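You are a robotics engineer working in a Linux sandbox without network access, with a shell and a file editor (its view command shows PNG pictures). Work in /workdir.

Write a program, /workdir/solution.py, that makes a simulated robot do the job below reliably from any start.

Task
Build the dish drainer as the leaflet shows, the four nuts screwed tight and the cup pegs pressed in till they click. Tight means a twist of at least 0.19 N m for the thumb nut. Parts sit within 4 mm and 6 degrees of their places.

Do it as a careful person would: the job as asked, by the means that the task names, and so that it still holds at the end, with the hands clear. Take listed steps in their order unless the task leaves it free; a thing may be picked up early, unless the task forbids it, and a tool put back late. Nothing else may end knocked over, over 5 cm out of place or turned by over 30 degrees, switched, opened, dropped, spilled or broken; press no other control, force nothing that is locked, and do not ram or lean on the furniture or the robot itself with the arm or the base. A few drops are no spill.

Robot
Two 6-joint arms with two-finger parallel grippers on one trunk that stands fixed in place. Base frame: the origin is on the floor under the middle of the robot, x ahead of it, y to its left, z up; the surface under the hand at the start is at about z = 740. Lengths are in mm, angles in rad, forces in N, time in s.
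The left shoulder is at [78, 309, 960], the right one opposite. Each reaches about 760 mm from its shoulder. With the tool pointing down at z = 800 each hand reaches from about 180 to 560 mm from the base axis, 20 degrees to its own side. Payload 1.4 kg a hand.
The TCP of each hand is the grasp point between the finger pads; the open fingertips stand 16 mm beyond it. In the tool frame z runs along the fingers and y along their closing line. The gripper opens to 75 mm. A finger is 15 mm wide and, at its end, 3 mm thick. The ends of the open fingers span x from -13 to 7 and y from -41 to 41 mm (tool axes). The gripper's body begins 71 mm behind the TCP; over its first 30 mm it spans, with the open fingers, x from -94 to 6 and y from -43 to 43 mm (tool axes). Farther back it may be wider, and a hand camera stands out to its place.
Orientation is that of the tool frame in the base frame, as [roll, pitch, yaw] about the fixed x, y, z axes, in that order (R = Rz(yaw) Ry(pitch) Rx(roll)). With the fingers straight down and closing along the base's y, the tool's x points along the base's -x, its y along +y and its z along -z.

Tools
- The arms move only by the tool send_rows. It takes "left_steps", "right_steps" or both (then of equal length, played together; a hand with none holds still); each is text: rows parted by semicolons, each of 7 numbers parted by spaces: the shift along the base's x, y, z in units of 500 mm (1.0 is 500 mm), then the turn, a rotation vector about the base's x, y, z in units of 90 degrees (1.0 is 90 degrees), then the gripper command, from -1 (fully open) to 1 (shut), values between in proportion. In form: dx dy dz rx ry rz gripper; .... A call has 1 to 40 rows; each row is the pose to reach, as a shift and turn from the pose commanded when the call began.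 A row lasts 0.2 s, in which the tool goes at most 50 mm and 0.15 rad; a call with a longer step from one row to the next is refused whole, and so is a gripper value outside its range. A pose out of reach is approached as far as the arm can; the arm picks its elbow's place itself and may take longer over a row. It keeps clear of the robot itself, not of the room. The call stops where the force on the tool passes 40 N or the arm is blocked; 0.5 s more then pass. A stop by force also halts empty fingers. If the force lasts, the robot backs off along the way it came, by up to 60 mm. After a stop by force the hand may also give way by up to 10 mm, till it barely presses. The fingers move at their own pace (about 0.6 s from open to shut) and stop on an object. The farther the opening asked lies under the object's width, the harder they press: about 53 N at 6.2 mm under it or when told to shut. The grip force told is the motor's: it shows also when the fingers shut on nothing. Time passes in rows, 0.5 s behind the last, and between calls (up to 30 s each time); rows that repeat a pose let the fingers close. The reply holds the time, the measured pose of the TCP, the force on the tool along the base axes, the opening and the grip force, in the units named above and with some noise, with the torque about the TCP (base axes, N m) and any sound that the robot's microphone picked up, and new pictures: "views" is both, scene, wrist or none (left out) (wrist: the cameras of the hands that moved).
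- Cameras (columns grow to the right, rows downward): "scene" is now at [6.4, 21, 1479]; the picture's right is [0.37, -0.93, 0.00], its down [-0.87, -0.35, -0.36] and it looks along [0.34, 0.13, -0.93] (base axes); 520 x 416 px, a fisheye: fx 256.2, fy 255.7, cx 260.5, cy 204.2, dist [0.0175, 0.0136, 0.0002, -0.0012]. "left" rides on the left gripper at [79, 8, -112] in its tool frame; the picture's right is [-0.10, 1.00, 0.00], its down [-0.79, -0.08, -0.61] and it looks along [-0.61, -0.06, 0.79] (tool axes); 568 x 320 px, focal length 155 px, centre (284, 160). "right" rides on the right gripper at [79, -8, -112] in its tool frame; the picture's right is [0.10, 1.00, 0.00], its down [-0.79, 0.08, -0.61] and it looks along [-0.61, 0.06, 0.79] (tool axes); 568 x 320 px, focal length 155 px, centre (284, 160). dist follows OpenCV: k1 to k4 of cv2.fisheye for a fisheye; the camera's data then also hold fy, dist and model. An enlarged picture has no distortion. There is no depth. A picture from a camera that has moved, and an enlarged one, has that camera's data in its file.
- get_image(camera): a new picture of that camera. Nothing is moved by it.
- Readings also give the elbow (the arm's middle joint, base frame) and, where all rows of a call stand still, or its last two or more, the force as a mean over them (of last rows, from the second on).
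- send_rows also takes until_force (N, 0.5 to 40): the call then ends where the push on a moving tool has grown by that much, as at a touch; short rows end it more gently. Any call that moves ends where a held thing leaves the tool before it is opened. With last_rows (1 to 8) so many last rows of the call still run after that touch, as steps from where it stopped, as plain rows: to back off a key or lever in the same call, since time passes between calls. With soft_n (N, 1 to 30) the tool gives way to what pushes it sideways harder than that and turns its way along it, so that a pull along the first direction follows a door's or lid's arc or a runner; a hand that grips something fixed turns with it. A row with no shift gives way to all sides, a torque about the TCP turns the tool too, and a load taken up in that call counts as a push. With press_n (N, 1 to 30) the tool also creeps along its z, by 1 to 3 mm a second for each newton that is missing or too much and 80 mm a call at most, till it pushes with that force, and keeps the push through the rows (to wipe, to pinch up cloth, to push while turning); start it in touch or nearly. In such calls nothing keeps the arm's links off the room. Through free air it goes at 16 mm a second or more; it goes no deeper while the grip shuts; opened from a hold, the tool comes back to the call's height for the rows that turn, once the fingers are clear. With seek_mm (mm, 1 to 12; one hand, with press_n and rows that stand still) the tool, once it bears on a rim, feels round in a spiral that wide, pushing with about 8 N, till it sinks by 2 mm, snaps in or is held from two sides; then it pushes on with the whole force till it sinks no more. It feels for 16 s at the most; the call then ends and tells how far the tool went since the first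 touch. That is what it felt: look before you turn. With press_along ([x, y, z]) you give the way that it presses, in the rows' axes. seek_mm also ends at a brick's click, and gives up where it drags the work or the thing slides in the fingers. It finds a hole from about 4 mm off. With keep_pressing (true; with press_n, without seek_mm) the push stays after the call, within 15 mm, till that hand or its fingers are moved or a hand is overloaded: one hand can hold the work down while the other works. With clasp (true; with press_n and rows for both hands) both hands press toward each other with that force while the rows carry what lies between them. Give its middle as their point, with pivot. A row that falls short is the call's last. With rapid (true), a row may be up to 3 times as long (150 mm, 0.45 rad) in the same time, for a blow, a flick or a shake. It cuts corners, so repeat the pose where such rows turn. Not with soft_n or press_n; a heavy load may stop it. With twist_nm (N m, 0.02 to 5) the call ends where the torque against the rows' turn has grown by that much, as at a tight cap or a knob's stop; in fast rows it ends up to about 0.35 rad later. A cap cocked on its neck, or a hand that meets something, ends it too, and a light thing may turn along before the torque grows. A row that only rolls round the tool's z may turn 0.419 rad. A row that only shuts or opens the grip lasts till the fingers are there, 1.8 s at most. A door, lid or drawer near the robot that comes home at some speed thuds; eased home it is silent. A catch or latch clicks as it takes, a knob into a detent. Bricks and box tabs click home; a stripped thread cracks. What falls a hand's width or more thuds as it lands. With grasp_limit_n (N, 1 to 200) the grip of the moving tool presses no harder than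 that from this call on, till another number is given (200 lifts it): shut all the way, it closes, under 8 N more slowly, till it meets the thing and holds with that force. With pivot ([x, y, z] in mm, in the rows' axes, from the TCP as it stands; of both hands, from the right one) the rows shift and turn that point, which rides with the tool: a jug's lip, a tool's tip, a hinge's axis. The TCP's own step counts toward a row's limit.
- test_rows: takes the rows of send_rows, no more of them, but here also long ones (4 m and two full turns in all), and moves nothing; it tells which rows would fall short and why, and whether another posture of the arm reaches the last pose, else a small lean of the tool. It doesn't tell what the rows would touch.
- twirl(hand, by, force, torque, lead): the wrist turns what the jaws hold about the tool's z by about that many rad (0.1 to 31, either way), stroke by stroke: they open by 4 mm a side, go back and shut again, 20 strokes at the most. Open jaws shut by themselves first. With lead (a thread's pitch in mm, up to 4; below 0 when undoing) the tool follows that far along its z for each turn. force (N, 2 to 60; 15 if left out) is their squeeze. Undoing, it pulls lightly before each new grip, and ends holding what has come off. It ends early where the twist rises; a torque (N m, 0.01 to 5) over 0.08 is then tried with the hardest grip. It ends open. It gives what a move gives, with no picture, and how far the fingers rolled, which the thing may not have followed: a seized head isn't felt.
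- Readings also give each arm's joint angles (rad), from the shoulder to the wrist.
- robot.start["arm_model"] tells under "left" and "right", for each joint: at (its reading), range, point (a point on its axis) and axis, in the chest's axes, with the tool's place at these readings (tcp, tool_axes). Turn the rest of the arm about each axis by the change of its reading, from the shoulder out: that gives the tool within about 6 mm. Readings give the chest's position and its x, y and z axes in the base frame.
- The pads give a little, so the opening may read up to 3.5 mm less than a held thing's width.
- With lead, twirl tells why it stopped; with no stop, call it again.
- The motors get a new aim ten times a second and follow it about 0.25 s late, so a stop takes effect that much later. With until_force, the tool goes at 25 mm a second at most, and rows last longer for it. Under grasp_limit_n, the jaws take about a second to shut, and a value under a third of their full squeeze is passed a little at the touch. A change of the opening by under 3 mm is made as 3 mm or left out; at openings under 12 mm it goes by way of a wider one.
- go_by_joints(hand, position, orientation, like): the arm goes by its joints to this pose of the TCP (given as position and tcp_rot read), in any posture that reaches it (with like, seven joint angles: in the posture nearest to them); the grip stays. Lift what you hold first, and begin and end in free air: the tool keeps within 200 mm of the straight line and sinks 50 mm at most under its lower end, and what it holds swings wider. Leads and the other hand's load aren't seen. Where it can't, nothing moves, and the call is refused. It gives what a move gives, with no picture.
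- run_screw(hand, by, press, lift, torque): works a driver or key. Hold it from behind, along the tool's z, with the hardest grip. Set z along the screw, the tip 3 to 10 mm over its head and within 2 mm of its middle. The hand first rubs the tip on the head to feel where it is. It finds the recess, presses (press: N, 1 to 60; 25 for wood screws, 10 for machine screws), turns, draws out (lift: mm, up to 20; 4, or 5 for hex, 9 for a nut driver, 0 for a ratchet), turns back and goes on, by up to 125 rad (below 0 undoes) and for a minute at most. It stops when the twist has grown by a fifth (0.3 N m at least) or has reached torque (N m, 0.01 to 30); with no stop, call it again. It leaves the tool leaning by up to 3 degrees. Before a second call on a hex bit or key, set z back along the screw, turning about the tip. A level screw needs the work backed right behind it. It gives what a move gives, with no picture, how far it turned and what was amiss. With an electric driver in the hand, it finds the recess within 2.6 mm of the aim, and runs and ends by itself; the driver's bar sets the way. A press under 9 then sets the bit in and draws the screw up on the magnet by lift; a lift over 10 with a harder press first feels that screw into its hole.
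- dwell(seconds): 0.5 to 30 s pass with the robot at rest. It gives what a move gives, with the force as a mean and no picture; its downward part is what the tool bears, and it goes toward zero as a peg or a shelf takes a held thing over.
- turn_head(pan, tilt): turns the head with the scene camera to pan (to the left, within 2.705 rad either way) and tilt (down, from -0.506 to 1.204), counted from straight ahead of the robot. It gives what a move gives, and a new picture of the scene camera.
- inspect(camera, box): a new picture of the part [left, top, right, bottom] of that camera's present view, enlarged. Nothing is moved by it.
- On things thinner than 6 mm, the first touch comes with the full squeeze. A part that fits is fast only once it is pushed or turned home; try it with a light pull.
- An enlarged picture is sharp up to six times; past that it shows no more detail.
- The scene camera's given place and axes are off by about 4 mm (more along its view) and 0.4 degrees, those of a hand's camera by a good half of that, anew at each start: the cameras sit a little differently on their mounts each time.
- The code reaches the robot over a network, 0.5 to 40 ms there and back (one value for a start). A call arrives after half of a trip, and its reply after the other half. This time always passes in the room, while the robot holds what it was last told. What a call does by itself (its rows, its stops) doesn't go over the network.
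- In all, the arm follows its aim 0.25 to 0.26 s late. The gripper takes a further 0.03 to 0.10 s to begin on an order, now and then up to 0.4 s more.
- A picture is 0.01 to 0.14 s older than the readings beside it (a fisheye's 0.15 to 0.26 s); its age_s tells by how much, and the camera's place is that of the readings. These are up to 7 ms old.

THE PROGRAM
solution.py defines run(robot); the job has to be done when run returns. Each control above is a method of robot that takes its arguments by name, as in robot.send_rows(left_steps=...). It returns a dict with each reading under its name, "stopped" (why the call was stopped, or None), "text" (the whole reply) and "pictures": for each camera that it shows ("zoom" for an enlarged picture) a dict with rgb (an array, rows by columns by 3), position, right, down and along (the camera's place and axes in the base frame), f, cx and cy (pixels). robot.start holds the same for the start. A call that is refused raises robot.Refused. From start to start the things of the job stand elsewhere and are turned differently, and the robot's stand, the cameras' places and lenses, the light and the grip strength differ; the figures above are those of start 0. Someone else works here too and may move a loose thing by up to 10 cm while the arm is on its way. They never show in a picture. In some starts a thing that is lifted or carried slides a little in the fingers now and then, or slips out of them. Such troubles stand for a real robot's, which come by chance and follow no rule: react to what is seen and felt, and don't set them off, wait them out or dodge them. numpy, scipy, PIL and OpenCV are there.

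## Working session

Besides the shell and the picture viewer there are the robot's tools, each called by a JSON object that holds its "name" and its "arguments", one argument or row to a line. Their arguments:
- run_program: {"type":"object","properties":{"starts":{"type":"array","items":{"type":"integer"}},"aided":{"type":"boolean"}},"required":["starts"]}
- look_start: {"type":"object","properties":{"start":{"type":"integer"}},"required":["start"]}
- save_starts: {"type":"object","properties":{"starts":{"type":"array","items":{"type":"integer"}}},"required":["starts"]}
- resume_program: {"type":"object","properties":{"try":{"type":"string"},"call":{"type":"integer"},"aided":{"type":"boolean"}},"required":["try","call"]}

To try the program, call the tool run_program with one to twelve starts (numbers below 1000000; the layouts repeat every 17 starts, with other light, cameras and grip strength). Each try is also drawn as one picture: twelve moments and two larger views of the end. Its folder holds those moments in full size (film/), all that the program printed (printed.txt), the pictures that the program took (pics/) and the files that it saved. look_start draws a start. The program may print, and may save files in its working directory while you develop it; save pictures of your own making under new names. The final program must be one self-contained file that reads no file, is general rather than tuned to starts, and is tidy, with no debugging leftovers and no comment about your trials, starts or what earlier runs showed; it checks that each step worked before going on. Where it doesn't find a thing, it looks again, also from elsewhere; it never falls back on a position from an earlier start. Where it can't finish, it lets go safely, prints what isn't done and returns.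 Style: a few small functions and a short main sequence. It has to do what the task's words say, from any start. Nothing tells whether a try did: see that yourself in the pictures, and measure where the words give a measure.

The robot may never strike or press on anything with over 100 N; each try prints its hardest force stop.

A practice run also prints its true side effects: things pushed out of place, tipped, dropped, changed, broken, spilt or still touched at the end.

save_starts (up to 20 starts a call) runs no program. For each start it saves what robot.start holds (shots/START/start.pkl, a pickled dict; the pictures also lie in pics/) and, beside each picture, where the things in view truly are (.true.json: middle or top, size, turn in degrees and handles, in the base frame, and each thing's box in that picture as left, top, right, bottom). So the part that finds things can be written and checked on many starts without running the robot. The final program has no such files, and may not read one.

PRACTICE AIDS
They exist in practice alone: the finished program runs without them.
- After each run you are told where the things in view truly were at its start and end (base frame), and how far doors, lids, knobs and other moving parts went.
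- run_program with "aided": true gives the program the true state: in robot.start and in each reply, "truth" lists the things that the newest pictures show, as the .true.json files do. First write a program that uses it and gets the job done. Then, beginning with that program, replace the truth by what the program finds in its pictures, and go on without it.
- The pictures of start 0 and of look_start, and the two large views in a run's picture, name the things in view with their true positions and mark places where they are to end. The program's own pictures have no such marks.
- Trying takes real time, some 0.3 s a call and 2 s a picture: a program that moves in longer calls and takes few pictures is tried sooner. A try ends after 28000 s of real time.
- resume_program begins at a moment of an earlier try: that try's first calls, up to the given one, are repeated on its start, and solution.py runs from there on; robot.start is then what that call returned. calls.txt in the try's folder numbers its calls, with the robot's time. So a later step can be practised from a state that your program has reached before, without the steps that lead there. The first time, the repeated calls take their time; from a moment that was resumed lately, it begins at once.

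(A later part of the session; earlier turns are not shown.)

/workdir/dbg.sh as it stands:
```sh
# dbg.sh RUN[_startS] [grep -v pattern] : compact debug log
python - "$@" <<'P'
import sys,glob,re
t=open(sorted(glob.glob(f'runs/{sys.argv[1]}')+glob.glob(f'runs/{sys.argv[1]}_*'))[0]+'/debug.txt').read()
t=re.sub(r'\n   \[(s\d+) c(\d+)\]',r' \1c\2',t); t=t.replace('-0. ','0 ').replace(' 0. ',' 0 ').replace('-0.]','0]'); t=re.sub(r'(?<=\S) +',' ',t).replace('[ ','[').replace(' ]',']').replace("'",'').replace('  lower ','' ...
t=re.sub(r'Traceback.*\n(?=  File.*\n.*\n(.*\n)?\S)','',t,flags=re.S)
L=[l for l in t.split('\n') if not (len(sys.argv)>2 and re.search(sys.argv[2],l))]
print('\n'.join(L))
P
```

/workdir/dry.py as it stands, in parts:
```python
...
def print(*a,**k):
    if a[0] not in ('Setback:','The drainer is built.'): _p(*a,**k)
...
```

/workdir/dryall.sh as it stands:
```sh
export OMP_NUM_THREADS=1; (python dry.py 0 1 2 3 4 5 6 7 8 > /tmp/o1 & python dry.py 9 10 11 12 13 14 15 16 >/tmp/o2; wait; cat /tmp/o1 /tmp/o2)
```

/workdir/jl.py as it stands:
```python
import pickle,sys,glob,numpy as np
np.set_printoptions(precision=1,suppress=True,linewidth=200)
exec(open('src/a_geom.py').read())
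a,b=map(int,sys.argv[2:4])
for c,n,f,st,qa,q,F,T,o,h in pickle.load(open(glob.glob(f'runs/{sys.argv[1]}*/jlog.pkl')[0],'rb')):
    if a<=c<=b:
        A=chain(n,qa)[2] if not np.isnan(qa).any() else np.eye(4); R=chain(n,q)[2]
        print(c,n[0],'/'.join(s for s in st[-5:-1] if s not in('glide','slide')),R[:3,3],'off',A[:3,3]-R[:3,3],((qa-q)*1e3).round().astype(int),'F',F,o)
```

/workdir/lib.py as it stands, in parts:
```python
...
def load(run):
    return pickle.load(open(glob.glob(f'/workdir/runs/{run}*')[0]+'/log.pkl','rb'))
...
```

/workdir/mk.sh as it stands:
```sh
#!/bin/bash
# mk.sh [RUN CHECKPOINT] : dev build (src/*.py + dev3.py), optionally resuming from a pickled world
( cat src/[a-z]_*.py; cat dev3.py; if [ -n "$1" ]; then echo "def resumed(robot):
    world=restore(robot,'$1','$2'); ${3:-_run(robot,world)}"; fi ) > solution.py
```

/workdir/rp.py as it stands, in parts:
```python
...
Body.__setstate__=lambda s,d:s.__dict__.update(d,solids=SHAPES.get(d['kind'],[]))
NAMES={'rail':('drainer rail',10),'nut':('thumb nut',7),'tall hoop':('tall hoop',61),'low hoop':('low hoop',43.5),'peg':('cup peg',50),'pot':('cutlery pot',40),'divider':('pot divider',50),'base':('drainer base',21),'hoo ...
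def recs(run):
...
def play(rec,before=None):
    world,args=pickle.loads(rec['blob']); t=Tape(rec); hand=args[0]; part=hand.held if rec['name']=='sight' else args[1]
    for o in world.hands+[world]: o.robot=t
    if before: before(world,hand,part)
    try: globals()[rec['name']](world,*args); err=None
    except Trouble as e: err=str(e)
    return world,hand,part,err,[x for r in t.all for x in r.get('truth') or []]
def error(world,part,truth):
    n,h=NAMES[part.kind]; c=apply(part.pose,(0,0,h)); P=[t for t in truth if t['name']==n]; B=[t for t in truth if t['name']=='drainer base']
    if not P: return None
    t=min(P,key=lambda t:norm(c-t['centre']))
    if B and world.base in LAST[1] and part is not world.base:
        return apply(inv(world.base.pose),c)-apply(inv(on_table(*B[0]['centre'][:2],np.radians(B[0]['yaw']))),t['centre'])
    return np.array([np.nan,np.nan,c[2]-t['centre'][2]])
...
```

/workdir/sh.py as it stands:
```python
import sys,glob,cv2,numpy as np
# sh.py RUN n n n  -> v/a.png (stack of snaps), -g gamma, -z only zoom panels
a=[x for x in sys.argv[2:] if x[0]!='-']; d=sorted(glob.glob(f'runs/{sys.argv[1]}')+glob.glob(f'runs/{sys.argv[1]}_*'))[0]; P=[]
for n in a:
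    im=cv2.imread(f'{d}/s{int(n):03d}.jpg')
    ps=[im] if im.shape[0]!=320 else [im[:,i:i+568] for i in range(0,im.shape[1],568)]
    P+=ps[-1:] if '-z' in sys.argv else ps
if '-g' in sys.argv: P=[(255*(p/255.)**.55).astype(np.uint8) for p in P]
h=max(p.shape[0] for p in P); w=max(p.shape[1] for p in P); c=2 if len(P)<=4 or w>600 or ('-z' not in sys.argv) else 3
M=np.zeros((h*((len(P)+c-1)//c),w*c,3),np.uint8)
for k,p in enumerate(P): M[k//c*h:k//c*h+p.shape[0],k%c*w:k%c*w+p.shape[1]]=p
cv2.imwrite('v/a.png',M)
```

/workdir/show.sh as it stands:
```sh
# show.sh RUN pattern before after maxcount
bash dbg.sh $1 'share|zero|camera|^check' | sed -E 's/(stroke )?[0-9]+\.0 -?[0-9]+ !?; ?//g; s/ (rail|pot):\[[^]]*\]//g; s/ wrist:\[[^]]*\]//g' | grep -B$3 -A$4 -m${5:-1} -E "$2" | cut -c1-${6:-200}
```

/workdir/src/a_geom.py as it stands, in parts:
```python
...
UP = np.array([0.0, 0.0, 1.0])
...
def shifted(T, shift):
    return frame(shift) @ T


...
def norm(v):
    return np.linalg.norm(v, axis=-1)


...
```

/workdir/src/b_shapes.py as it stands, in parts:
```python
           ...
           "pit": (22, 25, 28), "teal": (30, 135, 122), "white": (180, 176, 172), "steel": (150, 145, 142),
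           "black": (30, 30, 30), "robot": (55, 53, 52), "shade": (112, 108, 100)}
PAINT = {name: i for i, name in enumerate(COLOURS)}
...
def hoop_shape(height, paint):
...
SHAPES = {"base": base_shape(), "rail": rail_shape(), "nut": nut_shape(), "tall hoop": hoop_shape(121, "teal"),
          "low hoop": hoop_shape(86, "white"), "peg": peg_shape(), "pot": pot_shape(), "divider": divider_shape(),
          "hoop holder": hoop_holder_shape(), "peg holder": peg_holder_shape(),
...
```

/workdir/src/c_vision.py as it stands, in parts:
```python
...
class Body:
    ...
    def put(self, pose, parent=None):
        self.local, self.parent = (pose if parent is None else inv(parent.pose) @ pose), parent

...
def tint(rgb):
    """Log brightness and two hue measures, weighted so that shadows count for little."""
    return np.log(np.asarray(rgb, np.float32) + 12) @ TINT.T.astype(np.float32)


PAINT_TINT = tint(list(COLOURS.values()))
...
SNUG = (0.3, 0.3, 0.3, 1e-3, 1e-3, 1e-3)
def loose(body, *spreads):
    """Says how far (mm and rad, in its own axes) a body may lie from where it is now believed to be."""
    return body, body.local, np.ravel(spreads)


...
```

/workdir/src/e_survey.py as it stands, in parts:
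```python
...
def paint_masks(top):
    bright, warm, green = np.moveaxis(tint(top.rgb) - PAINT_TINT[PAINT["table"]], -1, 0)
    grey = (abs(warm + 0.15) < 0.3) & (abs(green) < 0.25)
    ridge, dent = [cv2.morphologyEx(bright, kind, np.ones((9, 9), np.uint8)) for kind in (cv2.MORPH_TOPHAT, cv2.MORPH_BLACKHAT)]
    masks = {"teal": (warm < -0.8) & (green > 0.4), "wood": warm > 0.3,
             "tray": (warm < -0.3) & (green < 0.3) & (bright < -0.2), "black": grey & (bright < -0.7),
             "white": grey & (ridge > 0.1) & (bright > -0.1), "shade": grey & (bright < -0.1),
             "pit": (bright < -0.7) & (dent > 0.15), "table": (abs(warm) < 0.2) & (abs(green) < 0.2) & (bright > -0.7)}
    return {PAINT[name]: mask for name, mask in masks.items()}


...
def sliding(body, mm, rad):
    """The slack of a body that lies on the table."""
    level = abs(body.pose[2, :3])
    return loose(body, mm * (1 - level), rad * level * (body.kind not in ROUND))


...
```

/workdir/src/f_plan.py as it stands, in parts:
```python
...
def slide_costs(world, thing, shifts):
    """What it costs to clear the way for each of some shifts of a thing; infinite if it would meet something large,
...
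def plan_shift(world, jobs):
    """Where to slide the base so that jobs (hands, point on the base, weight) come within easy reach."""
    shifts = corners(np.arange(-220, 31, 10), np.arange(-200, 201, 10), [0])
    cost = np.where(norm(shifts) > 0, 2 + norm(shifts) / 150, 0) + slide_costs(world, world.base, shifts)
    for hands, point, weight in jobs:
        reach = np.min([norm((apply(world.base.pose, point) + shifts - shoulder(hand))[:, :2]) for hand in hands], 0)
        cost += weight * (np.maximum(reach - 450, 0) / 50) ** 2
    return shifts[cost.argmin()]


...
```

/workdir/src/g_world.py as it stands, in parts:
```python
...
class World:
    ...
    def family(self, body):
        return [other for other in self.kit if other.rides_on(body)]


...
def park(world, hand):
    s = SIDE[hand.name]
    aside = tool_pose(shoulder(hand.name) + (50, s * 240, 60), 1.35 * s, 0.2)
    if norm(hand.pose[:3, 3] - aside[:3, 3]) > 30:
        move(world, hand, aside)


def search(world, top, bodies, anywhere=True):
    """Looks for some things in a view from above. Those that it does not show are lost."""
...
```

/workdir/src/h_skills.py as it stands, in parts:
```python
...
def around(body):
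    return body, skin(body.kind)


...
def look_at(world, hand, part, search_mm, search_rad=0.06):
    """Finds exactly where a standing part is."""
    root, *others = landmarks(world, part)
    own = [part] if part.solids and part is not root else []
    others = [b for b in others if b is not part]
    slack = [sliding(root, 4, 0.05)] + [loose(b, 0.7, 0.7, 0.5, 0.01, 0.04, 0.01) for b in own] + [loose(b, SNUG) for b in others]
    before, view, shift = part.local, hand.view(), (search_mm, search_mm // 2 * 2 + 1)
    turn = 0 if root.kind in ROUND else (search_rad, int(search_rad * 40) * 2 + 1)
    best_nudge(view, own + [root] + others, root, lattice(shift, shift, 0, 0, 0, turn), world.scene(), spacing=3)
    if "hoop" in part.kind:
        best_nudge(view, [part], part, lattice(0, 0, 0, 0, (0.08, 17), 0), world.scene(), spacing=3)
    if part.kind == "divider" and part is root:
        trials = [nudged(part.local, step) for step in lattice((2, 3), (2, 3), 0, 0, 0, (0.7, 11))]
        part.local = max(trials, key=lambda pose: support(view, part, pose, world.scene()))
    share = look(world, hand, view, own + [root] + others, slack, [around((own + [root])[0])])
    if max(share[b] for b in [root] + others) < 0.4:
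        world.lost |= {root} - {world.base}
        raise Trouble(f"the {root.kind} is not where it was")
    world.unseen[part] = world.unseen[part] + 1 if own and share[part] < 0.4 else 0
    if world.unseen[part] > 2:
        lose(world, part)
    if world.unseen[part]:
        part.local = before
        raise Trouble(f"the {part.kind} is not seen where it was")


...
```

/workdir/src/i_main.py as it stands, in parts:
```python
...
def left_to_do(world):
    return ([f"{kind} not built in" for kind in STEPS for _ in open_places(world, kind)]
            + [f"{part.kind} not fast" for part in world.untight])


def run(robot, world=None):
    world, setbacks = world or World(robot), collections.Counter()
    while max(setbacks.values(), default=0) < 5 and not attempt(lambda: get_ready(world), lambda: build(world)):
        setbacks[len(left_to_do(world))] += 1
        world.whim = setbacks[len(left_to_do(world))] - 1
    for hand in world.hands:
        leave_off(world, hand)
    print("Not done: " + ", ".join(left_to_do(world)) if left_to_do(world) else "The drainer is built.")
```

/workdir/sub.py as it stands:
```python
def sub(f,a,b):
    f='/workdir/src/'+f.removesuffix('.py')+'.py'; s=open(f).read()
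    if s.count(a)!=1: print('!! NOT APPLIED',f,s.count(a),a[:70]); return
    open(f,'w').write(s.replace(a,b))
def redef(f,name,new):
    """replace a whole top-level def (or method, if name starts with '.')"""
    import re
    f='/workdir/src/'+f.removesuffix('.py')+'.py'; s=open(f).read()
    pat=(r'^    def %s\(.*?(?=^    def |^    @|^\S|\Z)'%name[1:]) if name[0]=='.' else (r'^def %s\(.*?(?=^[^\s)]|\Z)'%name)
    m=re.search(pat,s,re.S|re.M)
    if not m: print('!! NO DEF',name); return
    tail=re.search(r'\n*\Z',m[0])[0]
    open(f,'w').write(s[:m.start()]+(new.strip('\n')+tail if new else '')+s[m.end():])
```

View /workdir/v/a.png

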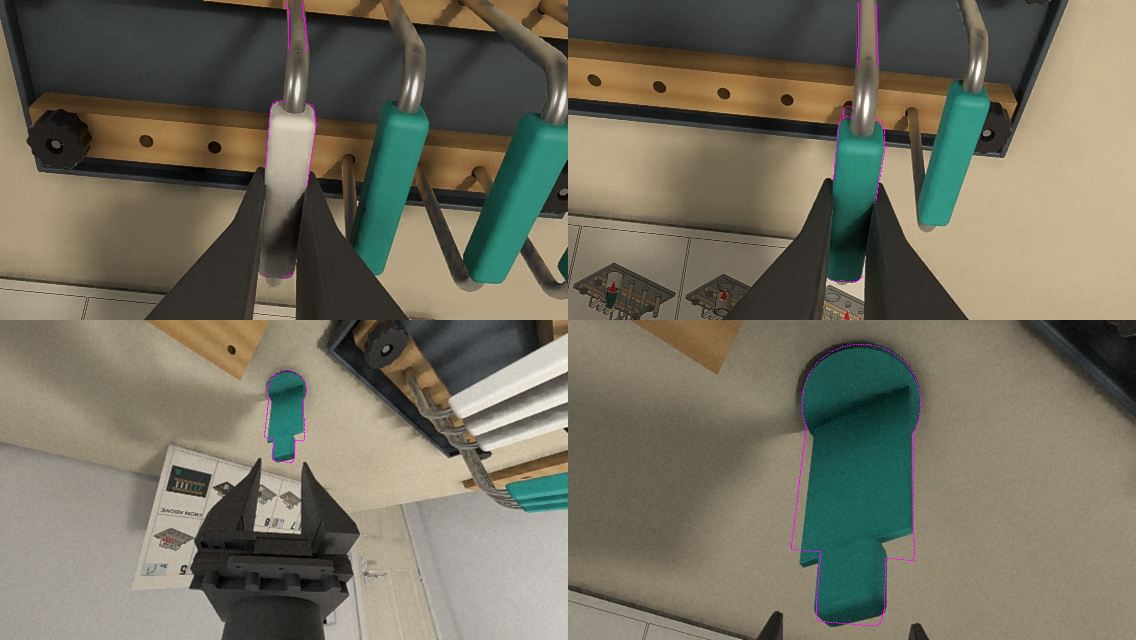

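```bash
cd /workdir && cat > e1.py <<'E'
exec(open('sub.py').read())
sub('h_skills','''    slack = [sliding(root, 4, 0.05)] + [loose(b, 0.7, 0.7, 0.5, 0.01, 0.04, 0.01) for b in own] + [loose(b, SNUG) for b in others]
''','''    slack = [loose(b, 0.7, 0.7, 0.5, 0.01, 0.04, 0.01) for b in own] + [loose(b, SNUG) for b in others]
''')
sub('h_skills','''own + [root] + others, slack, [around(''','''own + [root] + others, [sliding(root, 4, 0.05)] + slack, [around(''')
E
python e1.py; cat > t1.py <<'E'
exec(open('lib.py').read()); exec(open('rp.py').read())
from multiprocessing import Pool
S=[]
def debug(*a,**k):
    if a[0]=='  look': S.append(a[1])
def one(run):
  out={}
  for var,(wh,shd) in enumerate([((180,176,172),(112,108,100)),((152,149,146),(92,89,82))]):
    PAINT_TINT[PAINT['white']]=tint(wh); PAINT_TINT[PAINT['shade']]=tint(shd); prev=None
    for r in recs(run):
        first=r['wide'] and prev is not None and prev['name']=='look_at'; prev=r
        if r['kind'] not in ('pot','low hoop'): continue
        for s in (0,6,12) if first else (0,):
            def before(w,h,p):
                h.seat=p.local
                if s: p.put(shifted(p.pose,s*UP),h.pinch)
            w,h,p,e,t=play(r,before); E=error(w,p,t)
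            if E is not None: out.setdefault((r['kind'],r['name'],s,var),[]).append(np.r_[E,S[-1][p.kind],bool(e)])
  return out
A={}
for o in Pool(2).imap(one,['052_start%d'%s for s in (67,61,62,53,78,51)]):
    for k,v in o.items(): A.setdefault(k,[]).extend(v)
for k in sorted(A):
    a=np.array(A[k]); print(k,len(a),'mean',np.nanmean(a,0),'sd',np.nanstd(a,0)[:3],'minshare',a[:,3].min(), 'n|z|>4',(abs(a[:,2])>4).sum())
E
time OMP_NUM_THREADS=1 python t1.py 2>&1 | grep -v -i warn; python jl.py 052_start66 1312 1320 | cut -c1-170; python jl.py 052_start56 999 1007 | cut -c1-170
```

```text
('low hoop', 'look_at', 0, 0) 88 mean [-0.3   0.1   0.25  0.8   0.  ] sd [0.32 0.42 0.38] minshare 0.6 n|z|>4 0
('low hoop', 'look_at', 0, 1) 88 mean [-0.28  0.09  0.25  0.82  0.01] sd [0.32 0.41 0.38] minshare 0.65 n|z|>4 0
('low hoop', 'sight', 0, 0) 79 mean [-0.25 -0.25  0.25  0.77  0.  ] sd [0.47 0.72 1.01] minshare 0.62 n|z|>4 1
('low hoop', 'sight', 0, 1) 79 mean [-0.25 -0.23  0.12  0.77  0.  ] sd [0.48 0.72 0.8 ] minshare 0.62 n|z|>4 0
('low hoop', 'sight', 6, 0) 18 mean [-0.38 -0.96  2.18  0.8   0.  ] sd [0.54 1.06 2.39] minshare 0.68 n|z|>4 6
('low hoop', 'sight', 6, 1) 18 mean [-0.42 -0.24 -0.07  0.82  0.  ] sd [0.5  0.64 0.69] minshare 0.7 n|z|>4 0
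('low hoop', 'sight', 12, 0) 18 mean [-0.4  -0.63  4.07  0.79  0.  ] sd [0.54 1.01 4.7 ] minshare 0.64 n|z|>4 6
('low hoop', 'sight', 12, 1) 18 mean [-0.42 -0.22 -0.11  0.81  0.  ] sd [0.5  0.56 0.68] minshare 0.7 n|z|>4 0
('pot', 'look_at', 0, 0) 18 mean [-0.07 -0.02 -0.09  0.83  0.  ] sd [0.4  0.62 0.14] minshare 0.61 n|z|>4 0
('pot', 'look_at', 0, 1) 18 mean [-0.03 -0.04 -0.09  0.71  0.11] sd [0.46 0.6  0.14] minshare 0.37 n|z|>4 0
('pot', 'sight', 0, 0) 25 mean [-0.08 -0.03  0.63  0.92  0.  ] sd [1.49 0.57 1.2 ] minshare 0.68 n|z|>4 0
('pot', 'sight', 0, 1) 25 mean [-0.1   0.02  1.23  0.9   0.04] sd [1.48 0.62 3.5 ] minshare 0.27 n|z|>4 1
('pot', 'sight', 6, 0) 6 mean [0.51 0.06 2.41 0.81 0.  ] sd [2.22 0.81 2.5 ] minshare 0.46 n|z|>4 2
('pot', 'sight', 6, 1) 6 mean [-0.09  0.25  3.63  0.82  0.17] sd [1.32 0.92 6.24] minshare 0.22 n|z|>4 1
('pot', 'sight', 12, 0) 6 mean [-0.44 -0.06  6.05  0.7   0.  ] sd [1.62 0.83 5.95] minshare 0.31 n|z|>4 3
('pot', 'sight', 12, 1) 6 mean [-0.62  0.07  4.64  0.75  0.17] sd [1.42 0.97 6.36] minshare 0.23 n|z|>4 2
1312 r take/approach/come_down/settle [ 502.7 -196.6  869.3] off [ 3.  -1.2 -1.8] [ -2  12 -15   0   4  -5] F [4.  1.1 1.6] 25.8
1313 r take/approach/come_down/settle [ 501.7 -195.4  868.1] off [ 3.9 -1.8 -1.6] [ -4  10 -12  -5   3  -5] F [-0.4 -0.2  0.6] 25.8
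1314 r carry/take/close/set_opening [ 502.2 -195.2  867.2] off [ 3.4 -2.  -0.7] [ -4   7 -11  -4   3  -5] F [-0.3 -0.6  0.1] 12.0
1315 r add_part/carry/take/close [ 502.2 -195.2  867.1] off [ 3.4 -2.  -0.6] [ -4   7 -11  -3   3  -5] F [-0.7 -0.2 -0.3] 12.0
1316 r add_part/carry/take/set_opening [ 502.2 -195.2  867.1] off [ 3.4 -2.  -0.6] [ -4   7 -11  -3   3  -5] F [-0.5  0.6 -0.1] 11.1
1317 r take/go [ 498.6 -193.4  899.8] off [0. 0. 0.] [0 0 0 0 0 0] F [-0.3 -0.1 -2.2] 0.0
1318 l back_off/relax [ 115.7  533.2 1022.2] off [-0.3  1.  -1.1] [-2  5  0 -3 -3 -8] F [-0.7 -0.5 -1.7] 34.6
1319 r back_off/relax [ 498.6 -194.1  898.8] off [-0.   0.7  1. ] [ 2 -2  0  0  0  1] F [4.  0.4 0.3] 0.0
1320 r <lambda>/get_ready/back_off/set_opening [ 498.7 -193.4  899.1] off [-0.1 -0.   0.7] [ 0 -2  1  0  0  1] F [-1.3  0.  -0.6] 8.0
999 r take/approach/come_down/settle [ 505.3 -201.3  870.6] off [-1.1  0.7 -0.3] [ 0 -4 10 -8 -5  7] F [-4.1  0.5  0.1] 25.7
1000 r take/approach/come_down/settle [ 504.4 -201.1  869.4] off [-1.1  0.9  0.1] [  0  -8  16 -14  -5  10] F [ 1.8 -0.6 -0.6] 25.7
1001 r carry/take/close/set_opening [ 503.7 -200.6  869.6] off [-0.4  0.4 -0.1] [  0  -6  12 -13  -2   9] F [ 2.9 -0.2 -1. ] 11.9
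1002 r add_part/carry/take/close [ 503.6 -200.6  869.6] off [-0.3  0.4 -0.1] [  0  -6  11 -13  -2   9] F [ 1.7 -1.2  0.1] 11.9
1003 r add_part/carry/take/set_opening [ 503.6 -200.9  869.5] off [-0.3  0.7  0. ] [  1  -6  10 -12  -2   8] F [ 0.8 -0.3  0.1] 11.2
1004 r take/go [ 502.1 -201.1  901.7] off [0. 0. 0.] [0 0 0 0 0 0] F [-1.1  0.8 -2.4] 0.0
1005 l back_off/relax [ 115.9  534.  1021.9] off [ 0.7  0.8 -0.4] [-1  3 -1 -2 -6 -4] F [0.3 2.4 1.1] 31.1
1006 r back_off/relax [ 501.9 -201.1  901.2] off [0.2 0.  0.5] [ 0 -1  0 -1  0  1] F [ 3.5 -0.7  0. ] 0.0
1007 r <lambda>/get_ready/back_off/set_opening [ 501.7 -201.1  901.5] off [0.4 0.  0.2] [ 0  0 -1  0  0 -1] F [-1.8  0.  -1.3] 8.0
real	0m57.935s
user	1m48.349s
sys	0m2.133s
```

```bash
cd /workdir && for s in 043_start36 043_start38 043_start39 041_start3; do echo == $s; bash show.sh $s "SETBACK the tall hoop is not in" 7 0 1 150 | grep -v TRUE; done; grep -h "^  slide" runs/052*/debug.txt | tr -d '[]' | awk '{d=sqrt($2*$2+$3*$3+$4*$4); if (d>3.5) print}' | head -30
```

```text
== 043_start36
  look {tall hoop: 0.82, hoop holder: 0.8} hoop holder:[-1. -0.9 0 0 0 -9.4] tall hoop:[0.2 0.1 0 -3.1 -3.9 2.4] s96c1010
  look {tall hoop: 0.8, hoop holder: 0.88} hoop holder:[0.1 0.1 0 0 0 -0.6] tall hoop:[0.1 0 -0.1 -0.2 -2.4 2.1] s97c1014
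  there tall hoop [-4.8 -1.2 0.1] [-0.2 -0.2 0.6 -8.4 1.6 -13.2]
STOPPED stopped in row 8 (right hand): the held thing left the tool; the commanded pose is now the measured one
HEARD [heard: thud]
SETBACK the tall hoop is not in the right hand [<lambda>, build, add_part, carry, take, go, slide, glide, _logged, send] 1020
== 043_start38
plan tall hoop 0.6905097417653193 right [533.8 -187.5 745.] [-17. 38. 8.8]
  look {tall hoop: 0.85, hoop holder: 0.77} hoop holder:[-0.4 -1. 0 0 0 0.3] tall hoop:[0.3 -0.1 0 1.3 -2.1 6.4] s110c1101
  look {tall hoop: 0.86, hoop holder: 0.89} hoop holder:[0 -0.5 0 0 0 -0.6] tall hoop:[0.2 0 0 -0.7 -3.1 3.5] s111c1105
  there tall hoop [-3.3 -0.7 0.3] [0.5 0.2 0.6 -1.2 7.6 3.9]
STOPPED stopped in row 7 (right hand): the held thing left the tool; the commanded pose is now the measured one
SETBACK the tall hoop is not in the right hand [<lambda>, build, add_part, carry, take, go, slide, glide, _logged, send] 1111
== 043_start39
  look {tall hoop: 0.79, hoop holder: 0.87} hoop holder:[-0.1 -1.1 0 0 0 -3.8] tall hoop:[0 0 0 -0.9 -3.3 3.3] s137c1283
  look {tall hoop: 0.82, hoop holder: 0.88} hoop holder:[0 1.3 0 0 0 0.2] tall hoop:[0.1 0 0 -1.5 -2.1 1.7] s138c1287
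  there tall hoop [0.1 0.1 1.6] [-0.1 0.4 -0.4 0.4 1.7 -3.9]
  lifted tall hoop 12.2 [1. 0.8 -3.6]
STOPPED stopped in row 14 (right hand): the held thing left the tool; the commanded pose is now the measured one
SETBACK the tall hoop is not in the right hand [<lambda>, build, add_part, carry, give, travel, move, swing, glide, _logged, send] 1295
== 041_start3
CHECKPOINT tall_hoop1 1250
plan tall hoop 3.4104731071490333 right [657.4 -283.6 745.] [-17. 38. 8.8]
  look {tall hoop: 0.67, hoop holder: 0.97} hoop holder:[10.8 -0.5 0 0 0 9.4] tall hoop:[0.7 -0.1 0.1 0.4 15.8 1.5] s111c1255
  look {tall hoop: 0.79, hoop holder: 0.97} hoop holder:[2.3 0.4 0 0 0 2.2] tall hoop:[0.1 0 0 -0.3 0 0.2] s112c1262
  there tall hoop [4.9 -0.4 1.] [0.4 -0.1 0 0.5 3.7 -5.7]
SETBACK the right hand cannot reach [667. -288. 903.] [<lambda>, build, add_part, carry, take, go, reading_at] 1269
STOPPED stopped in row 8 (right hand): the held thing left the tool; the commanded pose is now the measured one
SETBACK the tall hoop is not in the right hand [<lambda>, get_ready, survey, park, move, go, slide, glide, _logged, send] 1273
  slide -0.   0.1 11. 
  slide 6.9 0.1 9.8
  slide 5.1 0.1 7.4
  slide 4.5 0.  6.6
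  slide -4.6  0.  -6.6
  slide  1.9 -0.   3.5
  slide 0. 0. 5.
  slide  0.  0. -4.
  slide  0.  0. -5.
  slide -0.  0. -4.
  slide -0.   0.1 -7. 
  slide 10.2  0.1  6.3
  slide -0.  0. -4.
  slide  4.2 -0.   2.7
```

```bash
cd /workdir && cat > t3.py <<'E'
import glob,re,numpy as np,sys
for f in sorted(sum([glob.glob(f'runs/{r}*/debug.txt') for r in sys.argv[1:]],[])):
    L=open(f).read().split('\n')
    for i,l in enumerate(L):
        if l.startswith('  slide'):
            v=np.array(re.search(r'\[(.*?)\]',l)[1].split(),float)
            if np.linalg.norm(v)>3.5: print(f[5:16],re.sub(r'\s+',' ',l),'| prev',L[i-1][:12],'|',L[i+1][8:30],L[i+2].strip(),re.sub(r'\s+',' ',L[i+3])[:90])
E
python t3.py 052; grep -h "^plan tall" runs/043_start3[689]/debug.txt | cut -c1-100; grep -n "LEAN\|soft\|close(hand" bak_043/h_skills.py | head
```

```text
052_start51  slide [-0. 0.1 11. ] | prev   lifted pot | 'pot': 0.95, 'base': 0 [s154 c1504]  TRUE pot held [-5.2 -1.4 -0.1] tilt 1 rel [-0.1 0.5 -0.1]
052_start51  slide [6.9 0.1 9.8] | prev   lower 80.9 | 'divider': 0.22, 'base [s164 c1579]  TRUE divider held [ -4. -2.4 -12.4] tilt 1 rel [ -0.5 -1.7 -12.4]
052_start51  slide [5.1 0.1 7.4] | prev    [s165 c15 | 'divider': 0.09, 'base [s166 c1600]  TRUE divider held [ -1.8 -2.5 -22.8] tilt 2 rel [ -0.5 0.6 -22.8]
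052_start51  slide [4.5 0. 6.6] | prev SETBACK the  | 'divider': 0.11} wrist [s173 c1669]  TRUE divider held [ 0.7 1.1 -27.3] tilt 2 
052_start51  slide [-4.6 0. -6.6] | prev SETBACK the  | 'divider': 0.13} wrist [s174 c1676]  TRUE divider held [ -2.2 3.7 -19.8] tilt 2 
052_start54  slide [ 1.9 -0. 3.5] | prev   lifted nut | 'nut': 0.82, 'base': 0 [s61 c720]  TRUE nut held [-1. -2.2 -3.3] tilt 0 rel [-4. 2.4 -3.3]
052_start54  slide [0. 0. 5.] | prev   lifted low | 'low hoop': 0.66, 'bas [s139 c1487]  TRUE low hoop held [-4.1 1.2 0.1] tilt 1 rel [-1.5 1. 0.1]
052_start54  slide [ 0. 0. -4.] | prev   lifted pot | 'pot': 0.85, 'base': 0 [s195 c1906]  TRUE pot held [-5.6 -2.4 3.1] tilt 1 rel [1.6 0.2 3.1]
052_start56  slide [ 0. 0. -5.] | prev   lifted peg | 'peg': 1.0, 'base': 0. [s141 c1458]  TRUE peg held [-145.9 -434.6 41.1] tilt 0 rel [ 440.3 -117.1 41.1]
052_start59  slide [-0. 0. -4.] | prev   lifted low | 'low hoop': 0.7, 'base [s123 c1289]  TRUE low hoop held [-3.1 5.1 3.4] tilt 1 rel [-0.4 -0.7 3.4]
052_start61  slide [-0. 0.1 -7. ] | prev   lower 23.9 | 'low hoop': 0.72, 'bas [s132 c1355]  TRUE low hoop held [-0.6 1.6 5.4] tilt 0 rel [ 0.3 -0. 5.4]
052_start61  slide [10.2 0.1 6.3] | prev   lifted pot | 'pot': 0.87, 'base': 0 [s157 c1558]  TRUE pot held [-3.4 0.8 1.9] tilt 2 rel [ 1.9 -0.1 1.9]
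052_start67  slide [-0. 0. -4.] | prev   lower 22.2 | 'low hoop': 0.68, 'bas [s122 c1275]  TRUE low hoop held [-1.2 -4.6 2.4] tilt 1 rel [-0.2 -0.8 2.4]
052_start78  slide [ 4.2 -0. 2.7] | prev   lifted pot | 'pot': 0.86, 'base': 0 [s159 c1540]  TRUE pot held [-1.9 -0.4 -0.1] tilt 0 rel [-2.9 1.1 -0.1]
plan tall hoop 1.6083281852876004 right [ 507.7 -223.9  745. ] [-85.   38.    8.8]
plan tall hoop 1.3257142536515398 right [ 550.8 -217.9  745. ] [-51.   38.    8.8]
plan tall hoop 1.7147900781696193 right [ 593.5 -218.6  745. ] [-17.   38.    8.8]
plan tall hoop 0.9836454452642607 right [ 303.4 -336.3  740. ] [-17.   38.    8.8]
plan tall hoop 1.0769970339897126 right [ 452.3 -182.4  745. ] [-85.   38.    8.8]
plan tall hoop 0.67658416994785 right [ 492.6 -183.4  745. ] [-51.   38.    8.8]
plan tall hoop 0.6905097417653193 right [ 533.8 -187.5  745. ] [-17.   38.    8.8]
plan tall hoop 0.8846312817639107 right [ 503.9 -197.5  745. ] [-85.   38.    8.8]
plan tall hoop 0.8468403876778785 right [ 544.9 -193.3  745. ] [-51.   38.    8.8]
plan tall hoop 1.4350865109951607 right [ 586.9 -194.6  745. ] [-17.   38.    8.8]
plan tall hoop 0.3384637997630095 right [ 493.  -232.8  740. ] [-17.   38.    8.8]
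79:def close(hand, newtons):
88:    close(hand, 8)
271:        close(hand, 200 if snug else 25)
297:    close(hand, 8)
298:    close(hand, 200)
```

```bash
cd /workdir && cat > e1.py <<'E'
exec(open('sub.py').read())
sub('b_shapes','"shade": (112, 108, 100)}','"shade": (112, 108, 100), "chalk": (152, 149, 146)}')
sub('b_shapes','hoop_shape(86, "white")','hoop_shape(86, "chalk")')
sub('e_survey','''    return {PAINT[name]: mask for name, mask in masks.items()}''','''    return {PAINT[name]: mask for name, mask in {**masks, "chalk": masks["white"]}.items()}''')
E
python e1.py; bash show.sh 052_start53 "STOPPED" 8 5 1 170; echo; bash show.sh 052_start65 "SETBACK (something|the nut or)" 7 0 2 170; echo; bash show.sh 052_start51 "SETBACK the nut is not seen" 7 0 1 170; python jl.py 052_start51 637 640 | cut -c1-170; sed -n 95,159p src/a_geom.py
```

```text
  turns 6.11 base [-0.1 -1.7 0 0 0 -6.9]
CHECKPOINT nut0 1136
CHECKPOINT tall_hoop 1136
shift [-10. -10. 0.] base 1.9495514866349355
  look {base: 0.63, rail: 0.88} base:[-1.6 1.2 0 0 0 0.3] s105c1141
  TRUE base stand [-2.2 4.7 -21.] tilt 0 
  look {base: 0.76, rail: 0.85} base:[-3.7 0.5 0 0 0 -7.5] s106c1145
  TRUE base stand [-1.4 8.3 -21.] tilt 0 
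STOPPED stopped in row 5 (right hand): the force on the tool passed its limit at 40 N (the readings are from after the stop); the commanded pose is now the measured one
  there rim [-2.8 0 3.9] [-1. 0.5 0.2 -13.9 -17.9 0.5]
  pulled base [4.5 2.6 -0.3] 3.5 [-7.9 -10.2 0.1]
  look {base: 0.72, rail: 0.85} base:[0.3 0.7 0 0 0 4.6] s107c1162
  TRUE base stand [-0.7 6.8 -21.] tilt 0 
CHECKPOINT tall_hoop3 1162

CHECKPOINT nut4 397
plan nut 0.16540023952518262 left [572.2 256.6 740.] [-125. 78. 35.]
  look {nut: 0.77} nut:[-3.9 0.9 0 0 0 0] s36c407
  TRUE nut stand [-6.3 0.3 0] tilt 0 
  look {nut: 0.8} nut:[0.2 0.1 0 0 0 0] s37c414
  TRUE nut stand [-6.1 0.3 0] tilt 0 
  touch [-5.1 -1.2 13.9] 5.966152369254587
SETBACK something is in the way of the left hand [<lambda>, build, do_step, add_part, carry, take, approach, come_down] 417
--
  look {nut: 0.98, base: 0.84, rail: 1.0} pinch:[-0.3 0 -0.1 0.1 -4.2 -0.2] base:[0.1 -0.1 0 0 0 -0.8] s85c937
  TRUE nut held [-6.8 -1.2 -1.2] tilt 0 rel [0.4 -0.5 -1.2]
  miss [1.1 0.2 1.8 -0.5 0.8 7.7]
0.3 0 1.1; lower 0.0 1 -0.4;
  slide [0. 0 0.]
  look {nut: 0.94, base: 0.15, rail: 1.0} pinch:[-0.2 0.1 0.2 -0.1 -3.7 -0.2] base:[-0.1 0 0 0 0 -0.3] s86c943
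  TRUE nut held [-5.6 -1.8 -0.8] tilt 1 rel [1. 0.6 -0.8]
SETBACK the nut or its place is not to be seen [<lambda>, build, do_step, add_part, carry, give, insert, g, sight] 943

7.9 0 1.2; lower 4.7 0 0.5; lower 1.1 0 -0.5; lower -1.1 0 4.3; lower -1.4 1 8.3;
  slide [0. 0 0.]
  look {nut: 0.62, base: 0.94, rail: 0.83} pinch:[0 0 0.1 -0.4 8.1 0.3] base:[0.3 0.1 0 0 0 1.3] s81c902
  TRUE nut held [-4.6 0.1 -1.] tilt 0 rel [-0.8 -0.1 -1.]
  seated 0 0 [-0.6 0 -1. 1.8 2.2 0.1]
  look {nut: 0.24, base: 0.63, rail: 0.72} base:[1.3 3.4 0 0 0 -3.6] nut:[-0.1 0.5 0 -0.6 -7.5 -0.1] s82c910
  TRUE nut stand [-1.1 -1.4 0] tilt 0 rel [-0.9 0.5 0]
SETBACK the nut is not seen where it was [<lambda>, build, do_step, add_part, carry, give, g, look_at] 910
637 l move/go [ 118.2  534.8 1020.3] off [-0.2  0.8  0.8] [-4 -3  0 -3 -5 -9] F [0.6 2.  0.5] 34.6
638 r move/go [ 112.5 -538.9 1031.7] off [23.2  6.4  5.4] [ 68 -55  24 -36 -16 109] F [-0.7  2.  -2.2] 12.0
639 r travel/move/swing [ 112.5 -539.  1031.7] off [0. 0. 0.] [0 0 0 0 0 0] F [-0.8  1.8 -1.7] 38.0
640 l back_off/relax [ 118.5  534.2 1020. ] off [-0.3  0.6  0.3] [-1  3 -4  2 -1 -6] F [ 0.3 -0.3  0.5] 34.6

def norm(v):
    return np.linalg.norm(v, axis=-1)


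def unit(v):
    return v / np.maximum(norm(v), 1e-9)[..., None]


def wrap(a, period=2 * np.pi):
    return (a + period / 2) % period - period / 2


# ---------------------------------------------------------------- arm kinematics

UPPER_ARM, FOREARM, FOREARM_BEND = 264.0, np.hypot(245, 60), np.arctan2(60, 245)
WRIST_DROP, WRIST_TO_TCP = 74.0, np.array([44.0, 0.0, 166.3])
JOINT_RANGE = np.array([[-2.58, 3.01], [-1.53, 2.05], [0.035, 3.05], [-1.535, 1.535], [0.035, 3.1], [-2.059, 2.059]])
DOWN = np.diag([-1.0, 1.0, -1.0])


def shoulder(hand):
    return np.array([60.0, 300.0 * SIDE[hand], 960.0])


def chain(hand, q):
    """A point on each joint's axis, the axes, and the tool's pose."""
    s, quarter = SIDE[hand], np.pi / 2
    R1 = rz(-s * q[0])
    R2 = R1 @ ry(q[1])
    R3 = R2 @ ry(q[2] - quarter)
    R4 = R3 @ ry(q[3] - quarter)
    R5 = R4 @ rx(s * (q[4] - quarter))
    R6 = R5 @ rz(s * q[5]) @ DOWN
    points = np.cumsum([shoulder(hand), R1[:, 0] * 20, R2[:, 2] * UPPER_ARM, R3 @ (245, 0, 60),
                        -R4[:, 2] * WRIST_DROP, np.zeros(3)], axis=0)
    axes = np.array([-s * UP, R1[:, 1], R1[:, 1], R1[:, 1], s * R4[:, 0], s * R5[:, 2]])
    return points, axes, frame(points[5] + R6 @ WRIST_TO_TCP, R6)


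def joints_for(hand, T):
    """The joint angles, elbow up, that give one or many poses of the tool; not numbers where it is too far."""
    s = SIDE[hand]
    x, y, z = np.moveaxis(T[..., :3, 3] - T[..., :3, :3] @ WRIST_TO_TCP - shoulder(hand), -1, 0)
    heading, M = np.arctan2(y, x), T[..., :3, :3] @ DOWN
    cos, sin = np.cos(heading)[..., None], np.sin(heading)[..., None]
    ahead, aside = cos * M[..., 0, :] + sin * M[..., 1, :], cos * M[..., 1, :] - sin * M[..., 0, :]
    pitch, roll = np.arctan2(ahead[..., 2], M[..., 2, 2]), -np.arcsin(np.clip(aside[..., 2], -1, 1))
    r, z = np.hypot(x, y) - 20 + WRIST_DROP * np.sin(pitch), z + WRIST_DROP * np.cos(pitch)
    c = (r * r + z * z - UPPER_ARM ** 2 - FOREARM ** 2) / (2 * UPPER_ARM * FOREARM)
    bend = np.arccos(np.where(abs(c) < 1, c, np.nan))
    lift = np.arctan2(r, z) - np.arctan2(FOREARM * np.sin(bend), UPPER_ARM + FOREARM * c)
    elbow = bend + FOREARM_BEND
    return np.stack([-s * heading, lift, elbow, pitch - lift - elbow + np.pi, s * roll + np.pi / 2,
                     s * np.arctan2(aside[..., 0], aside[..., 1])], -1)


def strain(q, margin=0.08):
    """A cost for coming near a joint's limit or a straight elbow; infinite beyond them."""
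    room, bend = np.minimum(q - JOINT_RANGE[:, 0], JOINT_RANGE[:, 1] - q), q[..., 2] - FOREARM_BEND
    cost = 10 * (np.maximum(0.3 - room, 0) ** 2).sum(-1) + 5 * np.maximum(0.85 - bend, 0) ** 2
    cost += 30 * np.maximum(0.55 - bend, 0) ** 2
    return np.where((room.min(-1) > margin) & (bend > 0.22 + margin), cost, np.inf)
```

```bash
cd /workdir && cat > t4.py <<'E'
import pickle,numpy as np
np.set_printoptions(precision=3,suppress=True,linewidth=200)
for e in pickle.load(open('runs/052_start51/jlog.pkl','rb')):
    if e[1]=='right' and 200<e[0]<645: print(e[0],e[3][-4:],e[4],e[5]) if e[0]>620 or 'park' in e[3] else 0
E
python t4.py | tail -12; grep "^zero" runs/052_start51/debug.txt; python sh.py 052_start65 37 -z; cp v/a.png v/b.png; python sh.py 052_start53 105 106 -z; python -c "
import cv2,numpy as np
a=cv2.imread('v/a.png');b=cv2.imread('v/b.png');c=cv2.imread('runs/052_start65/s037.jpg');cv2.imwrite('v/a.png',np.vstack([a,c]))"
```

```text
201 ['go', 'slide', 'glide', '_logged'] [-1.312 -0.095  1.738  1.359  1.573  0.016] [-1.379 -0.024  1.693  1.41   1.594 -0.085]
638 ['go', 'slide', 'glide', '_logged'] [-1.238  0.032  1.557  1.495  1.611  0.054] [-1.306  0.086  1.532  1.532  1.627 -0.055]
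639 ['move', 'swing', 'glide', '_logged'] [-1.308  0.087  1.531  1.532  1.627 -0.049] [-1.308  0.087  1.531  1.532  1.627 -0.049]
641 ['relax', 'slide', 'glide', '_logged'] [-1.308  0.087  1.531  1.532  1.627 -0.049] [-1.308  0.086  1.532  1.531  1.627 -0.049]
zero [ 14.4  -1.    3.2 -20.9  33.9  -8.9] [-6.5 -0.4 -0.4]
zero [  8.2 -12.4  13.3 -61.7   7.4  29. ] [-15.1  -3.7  -0. ]
```

View /workdir/v/a.png

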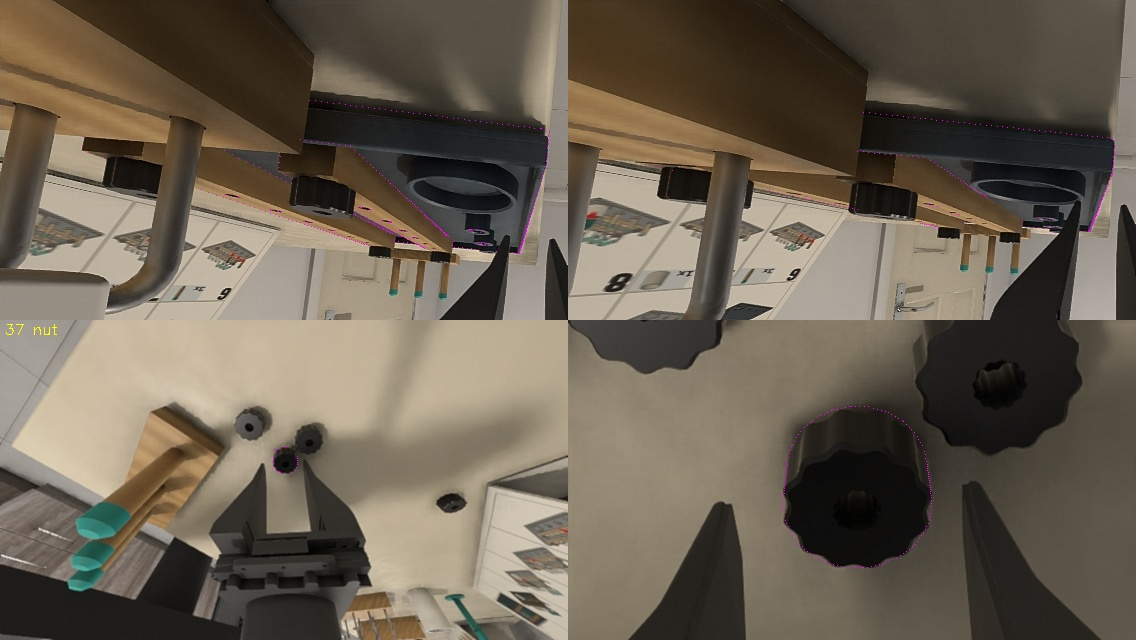

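```bash
cd /workdir && cat > e1.py <<'E'
exec(open('sub.py').read())
sub('f_plan','''    cost = np.where(norm(shifts) > 0, 2 + norm(shifts) / 150, 0) + slide_costs(world, world.base, shifts)
''','''    cost = (norm(shifts) > 0) * 2 * len(world.family(world.base)) + norm(shifts) / 150 + slide_costs(world, world.base, shifts)
''')
sub('g_world','1.35 * s, 0.2)','1.35 * s, 0.35)')
sub('i_main','default=0) < 5 and','default=0) < 7 and')
sub('i_main','''            + [f"{part.kind} not fast" for part in world.untight])''','''            + [f"{part.kind} not fast" for part in world.untight]
            + [f"{holder.kind} not put back" for holder in world.holders if norm(world.slid[holder]) > 50])''')
E
python e1.py; grep -n "slid\|press\|push" dry.py; bash dryall.sh | cut -c1-60,200-260 | head -20; ./mk.sh; python -c "import solution"
```

```text
34:def note_slide(*a): pass
0 15s 962s ~nut0.4 ~nut0.8 |S(-140,-20)1.6 l0.3 l0.1 | l0.0  no attribute 'camera' @attempt><lambda>>build>do_step>add_pa
1 14s 930s ~nut0.6 ~nut0.5 |S(-160,0)0.9 l0.4 l0.1 | l0.0 (0o attribute 'camera' @attempt><lambda>>build>do_step>add_part
2 15s 947s ~nut0.3 ~nut0.5 |S(-160,-50)0.1 l0.4 l0.0 | r0.0  | r0.0 | r0.0 FAIL 'NoneType' object has no attribute 'camer
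3 11s 571s ~nut0.6 |S(-110,20)0.2 l0.6 l1.6 | r0.0 (0,156) rattempt><lambda>>build>do_step>add_part>slide_aside>carry>tak
4 16s 947s ~nut0.4 ~nut0.7 ~nut0.8 |S(-190,-10)0.0 l0.0 l0.0ect has no attribute 'camera' @attempt><lambda>>build>do_step
5 14s 912s ~nut1.0 |S(-150,-40)0.0 l0.1 l1.0 | l0.0 (0,156) | r0.0 FAIL 'NoneType' object has no attribute 'camera' @atte
6 16s 959s ~nut0.5 ~nut0.9 ~nut0.9 |S(-150,-10)0.0 l0.0 l0.0ect has no attribute 'camera' @attempt><lambda>>build>do_step
7 15s 939s ~nut0.6 ~nut0.5 |S(-80,-10)0.0 l0.5 l0.1 | l0.0 (o attribute 'camera' @attempt><lambda>>build>do_step>add_part
8 15s 997s ~pot0.6 ~nut0.9 |S(-140,-20)0.7 l0.0 l0.0 | r0.0 AIL 'NoneType' object has no attribute 'camera' @attempt><lam
9 12s 926s |S(-30,-20)inf l0.0 l0.0 | r0.0 (0,156) l0.0 (0,1era' @attempt><lambda>>build>do_step>add_part>carry>take>appr
10 15s 935s ~nut0.6 ~nut0.8 |S(-140,-10)0.0 l0.4 l0.1 | l0.0s no attribute 'camera' @attempt><lambda>>build>do_step>add_p
11 13s 674s ~nut0.3 ~nut0.3 |S(-130,10)0.0 l0.1 l0.0 | r0.0  'camera' @attempt><lambda>>build>do_step>add_part>slide_asid
12 16s 980s ~nut0.3 ~nut1.0 ~nut0.7 |S(-140,10)0.4 l0.2 l0.0ect has no attribute 'camera' @attempt><lambda>>build>do_step
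13 13s 895s |S(-110,10)1.0 l0.0 l0.0 | l0.0 (0,156) r0.0 (0,mera' @attempt><lambda>>build>do_step>add_part>carry>take>app
14 17s 952s ~nut2.0 ~nut2.6 ~nut3.5 |S(-140,20)0.1 l1.2 l0.3.0 l0.0 l0.0 | r1.5 | Xinf R11.9 FAIL 'NoneType' object has n
15 15s 908s ~nut0.5 ~nut0.5 |S(-110,30)0.1 l0.3 l0.0 | r0.0 5 | r1.2 | r0.8 FAIL 'NoneType' object has no attribute 'came
16 3s 133s ~div0.5 FAIL 'NoneType' object has no attribute '
```

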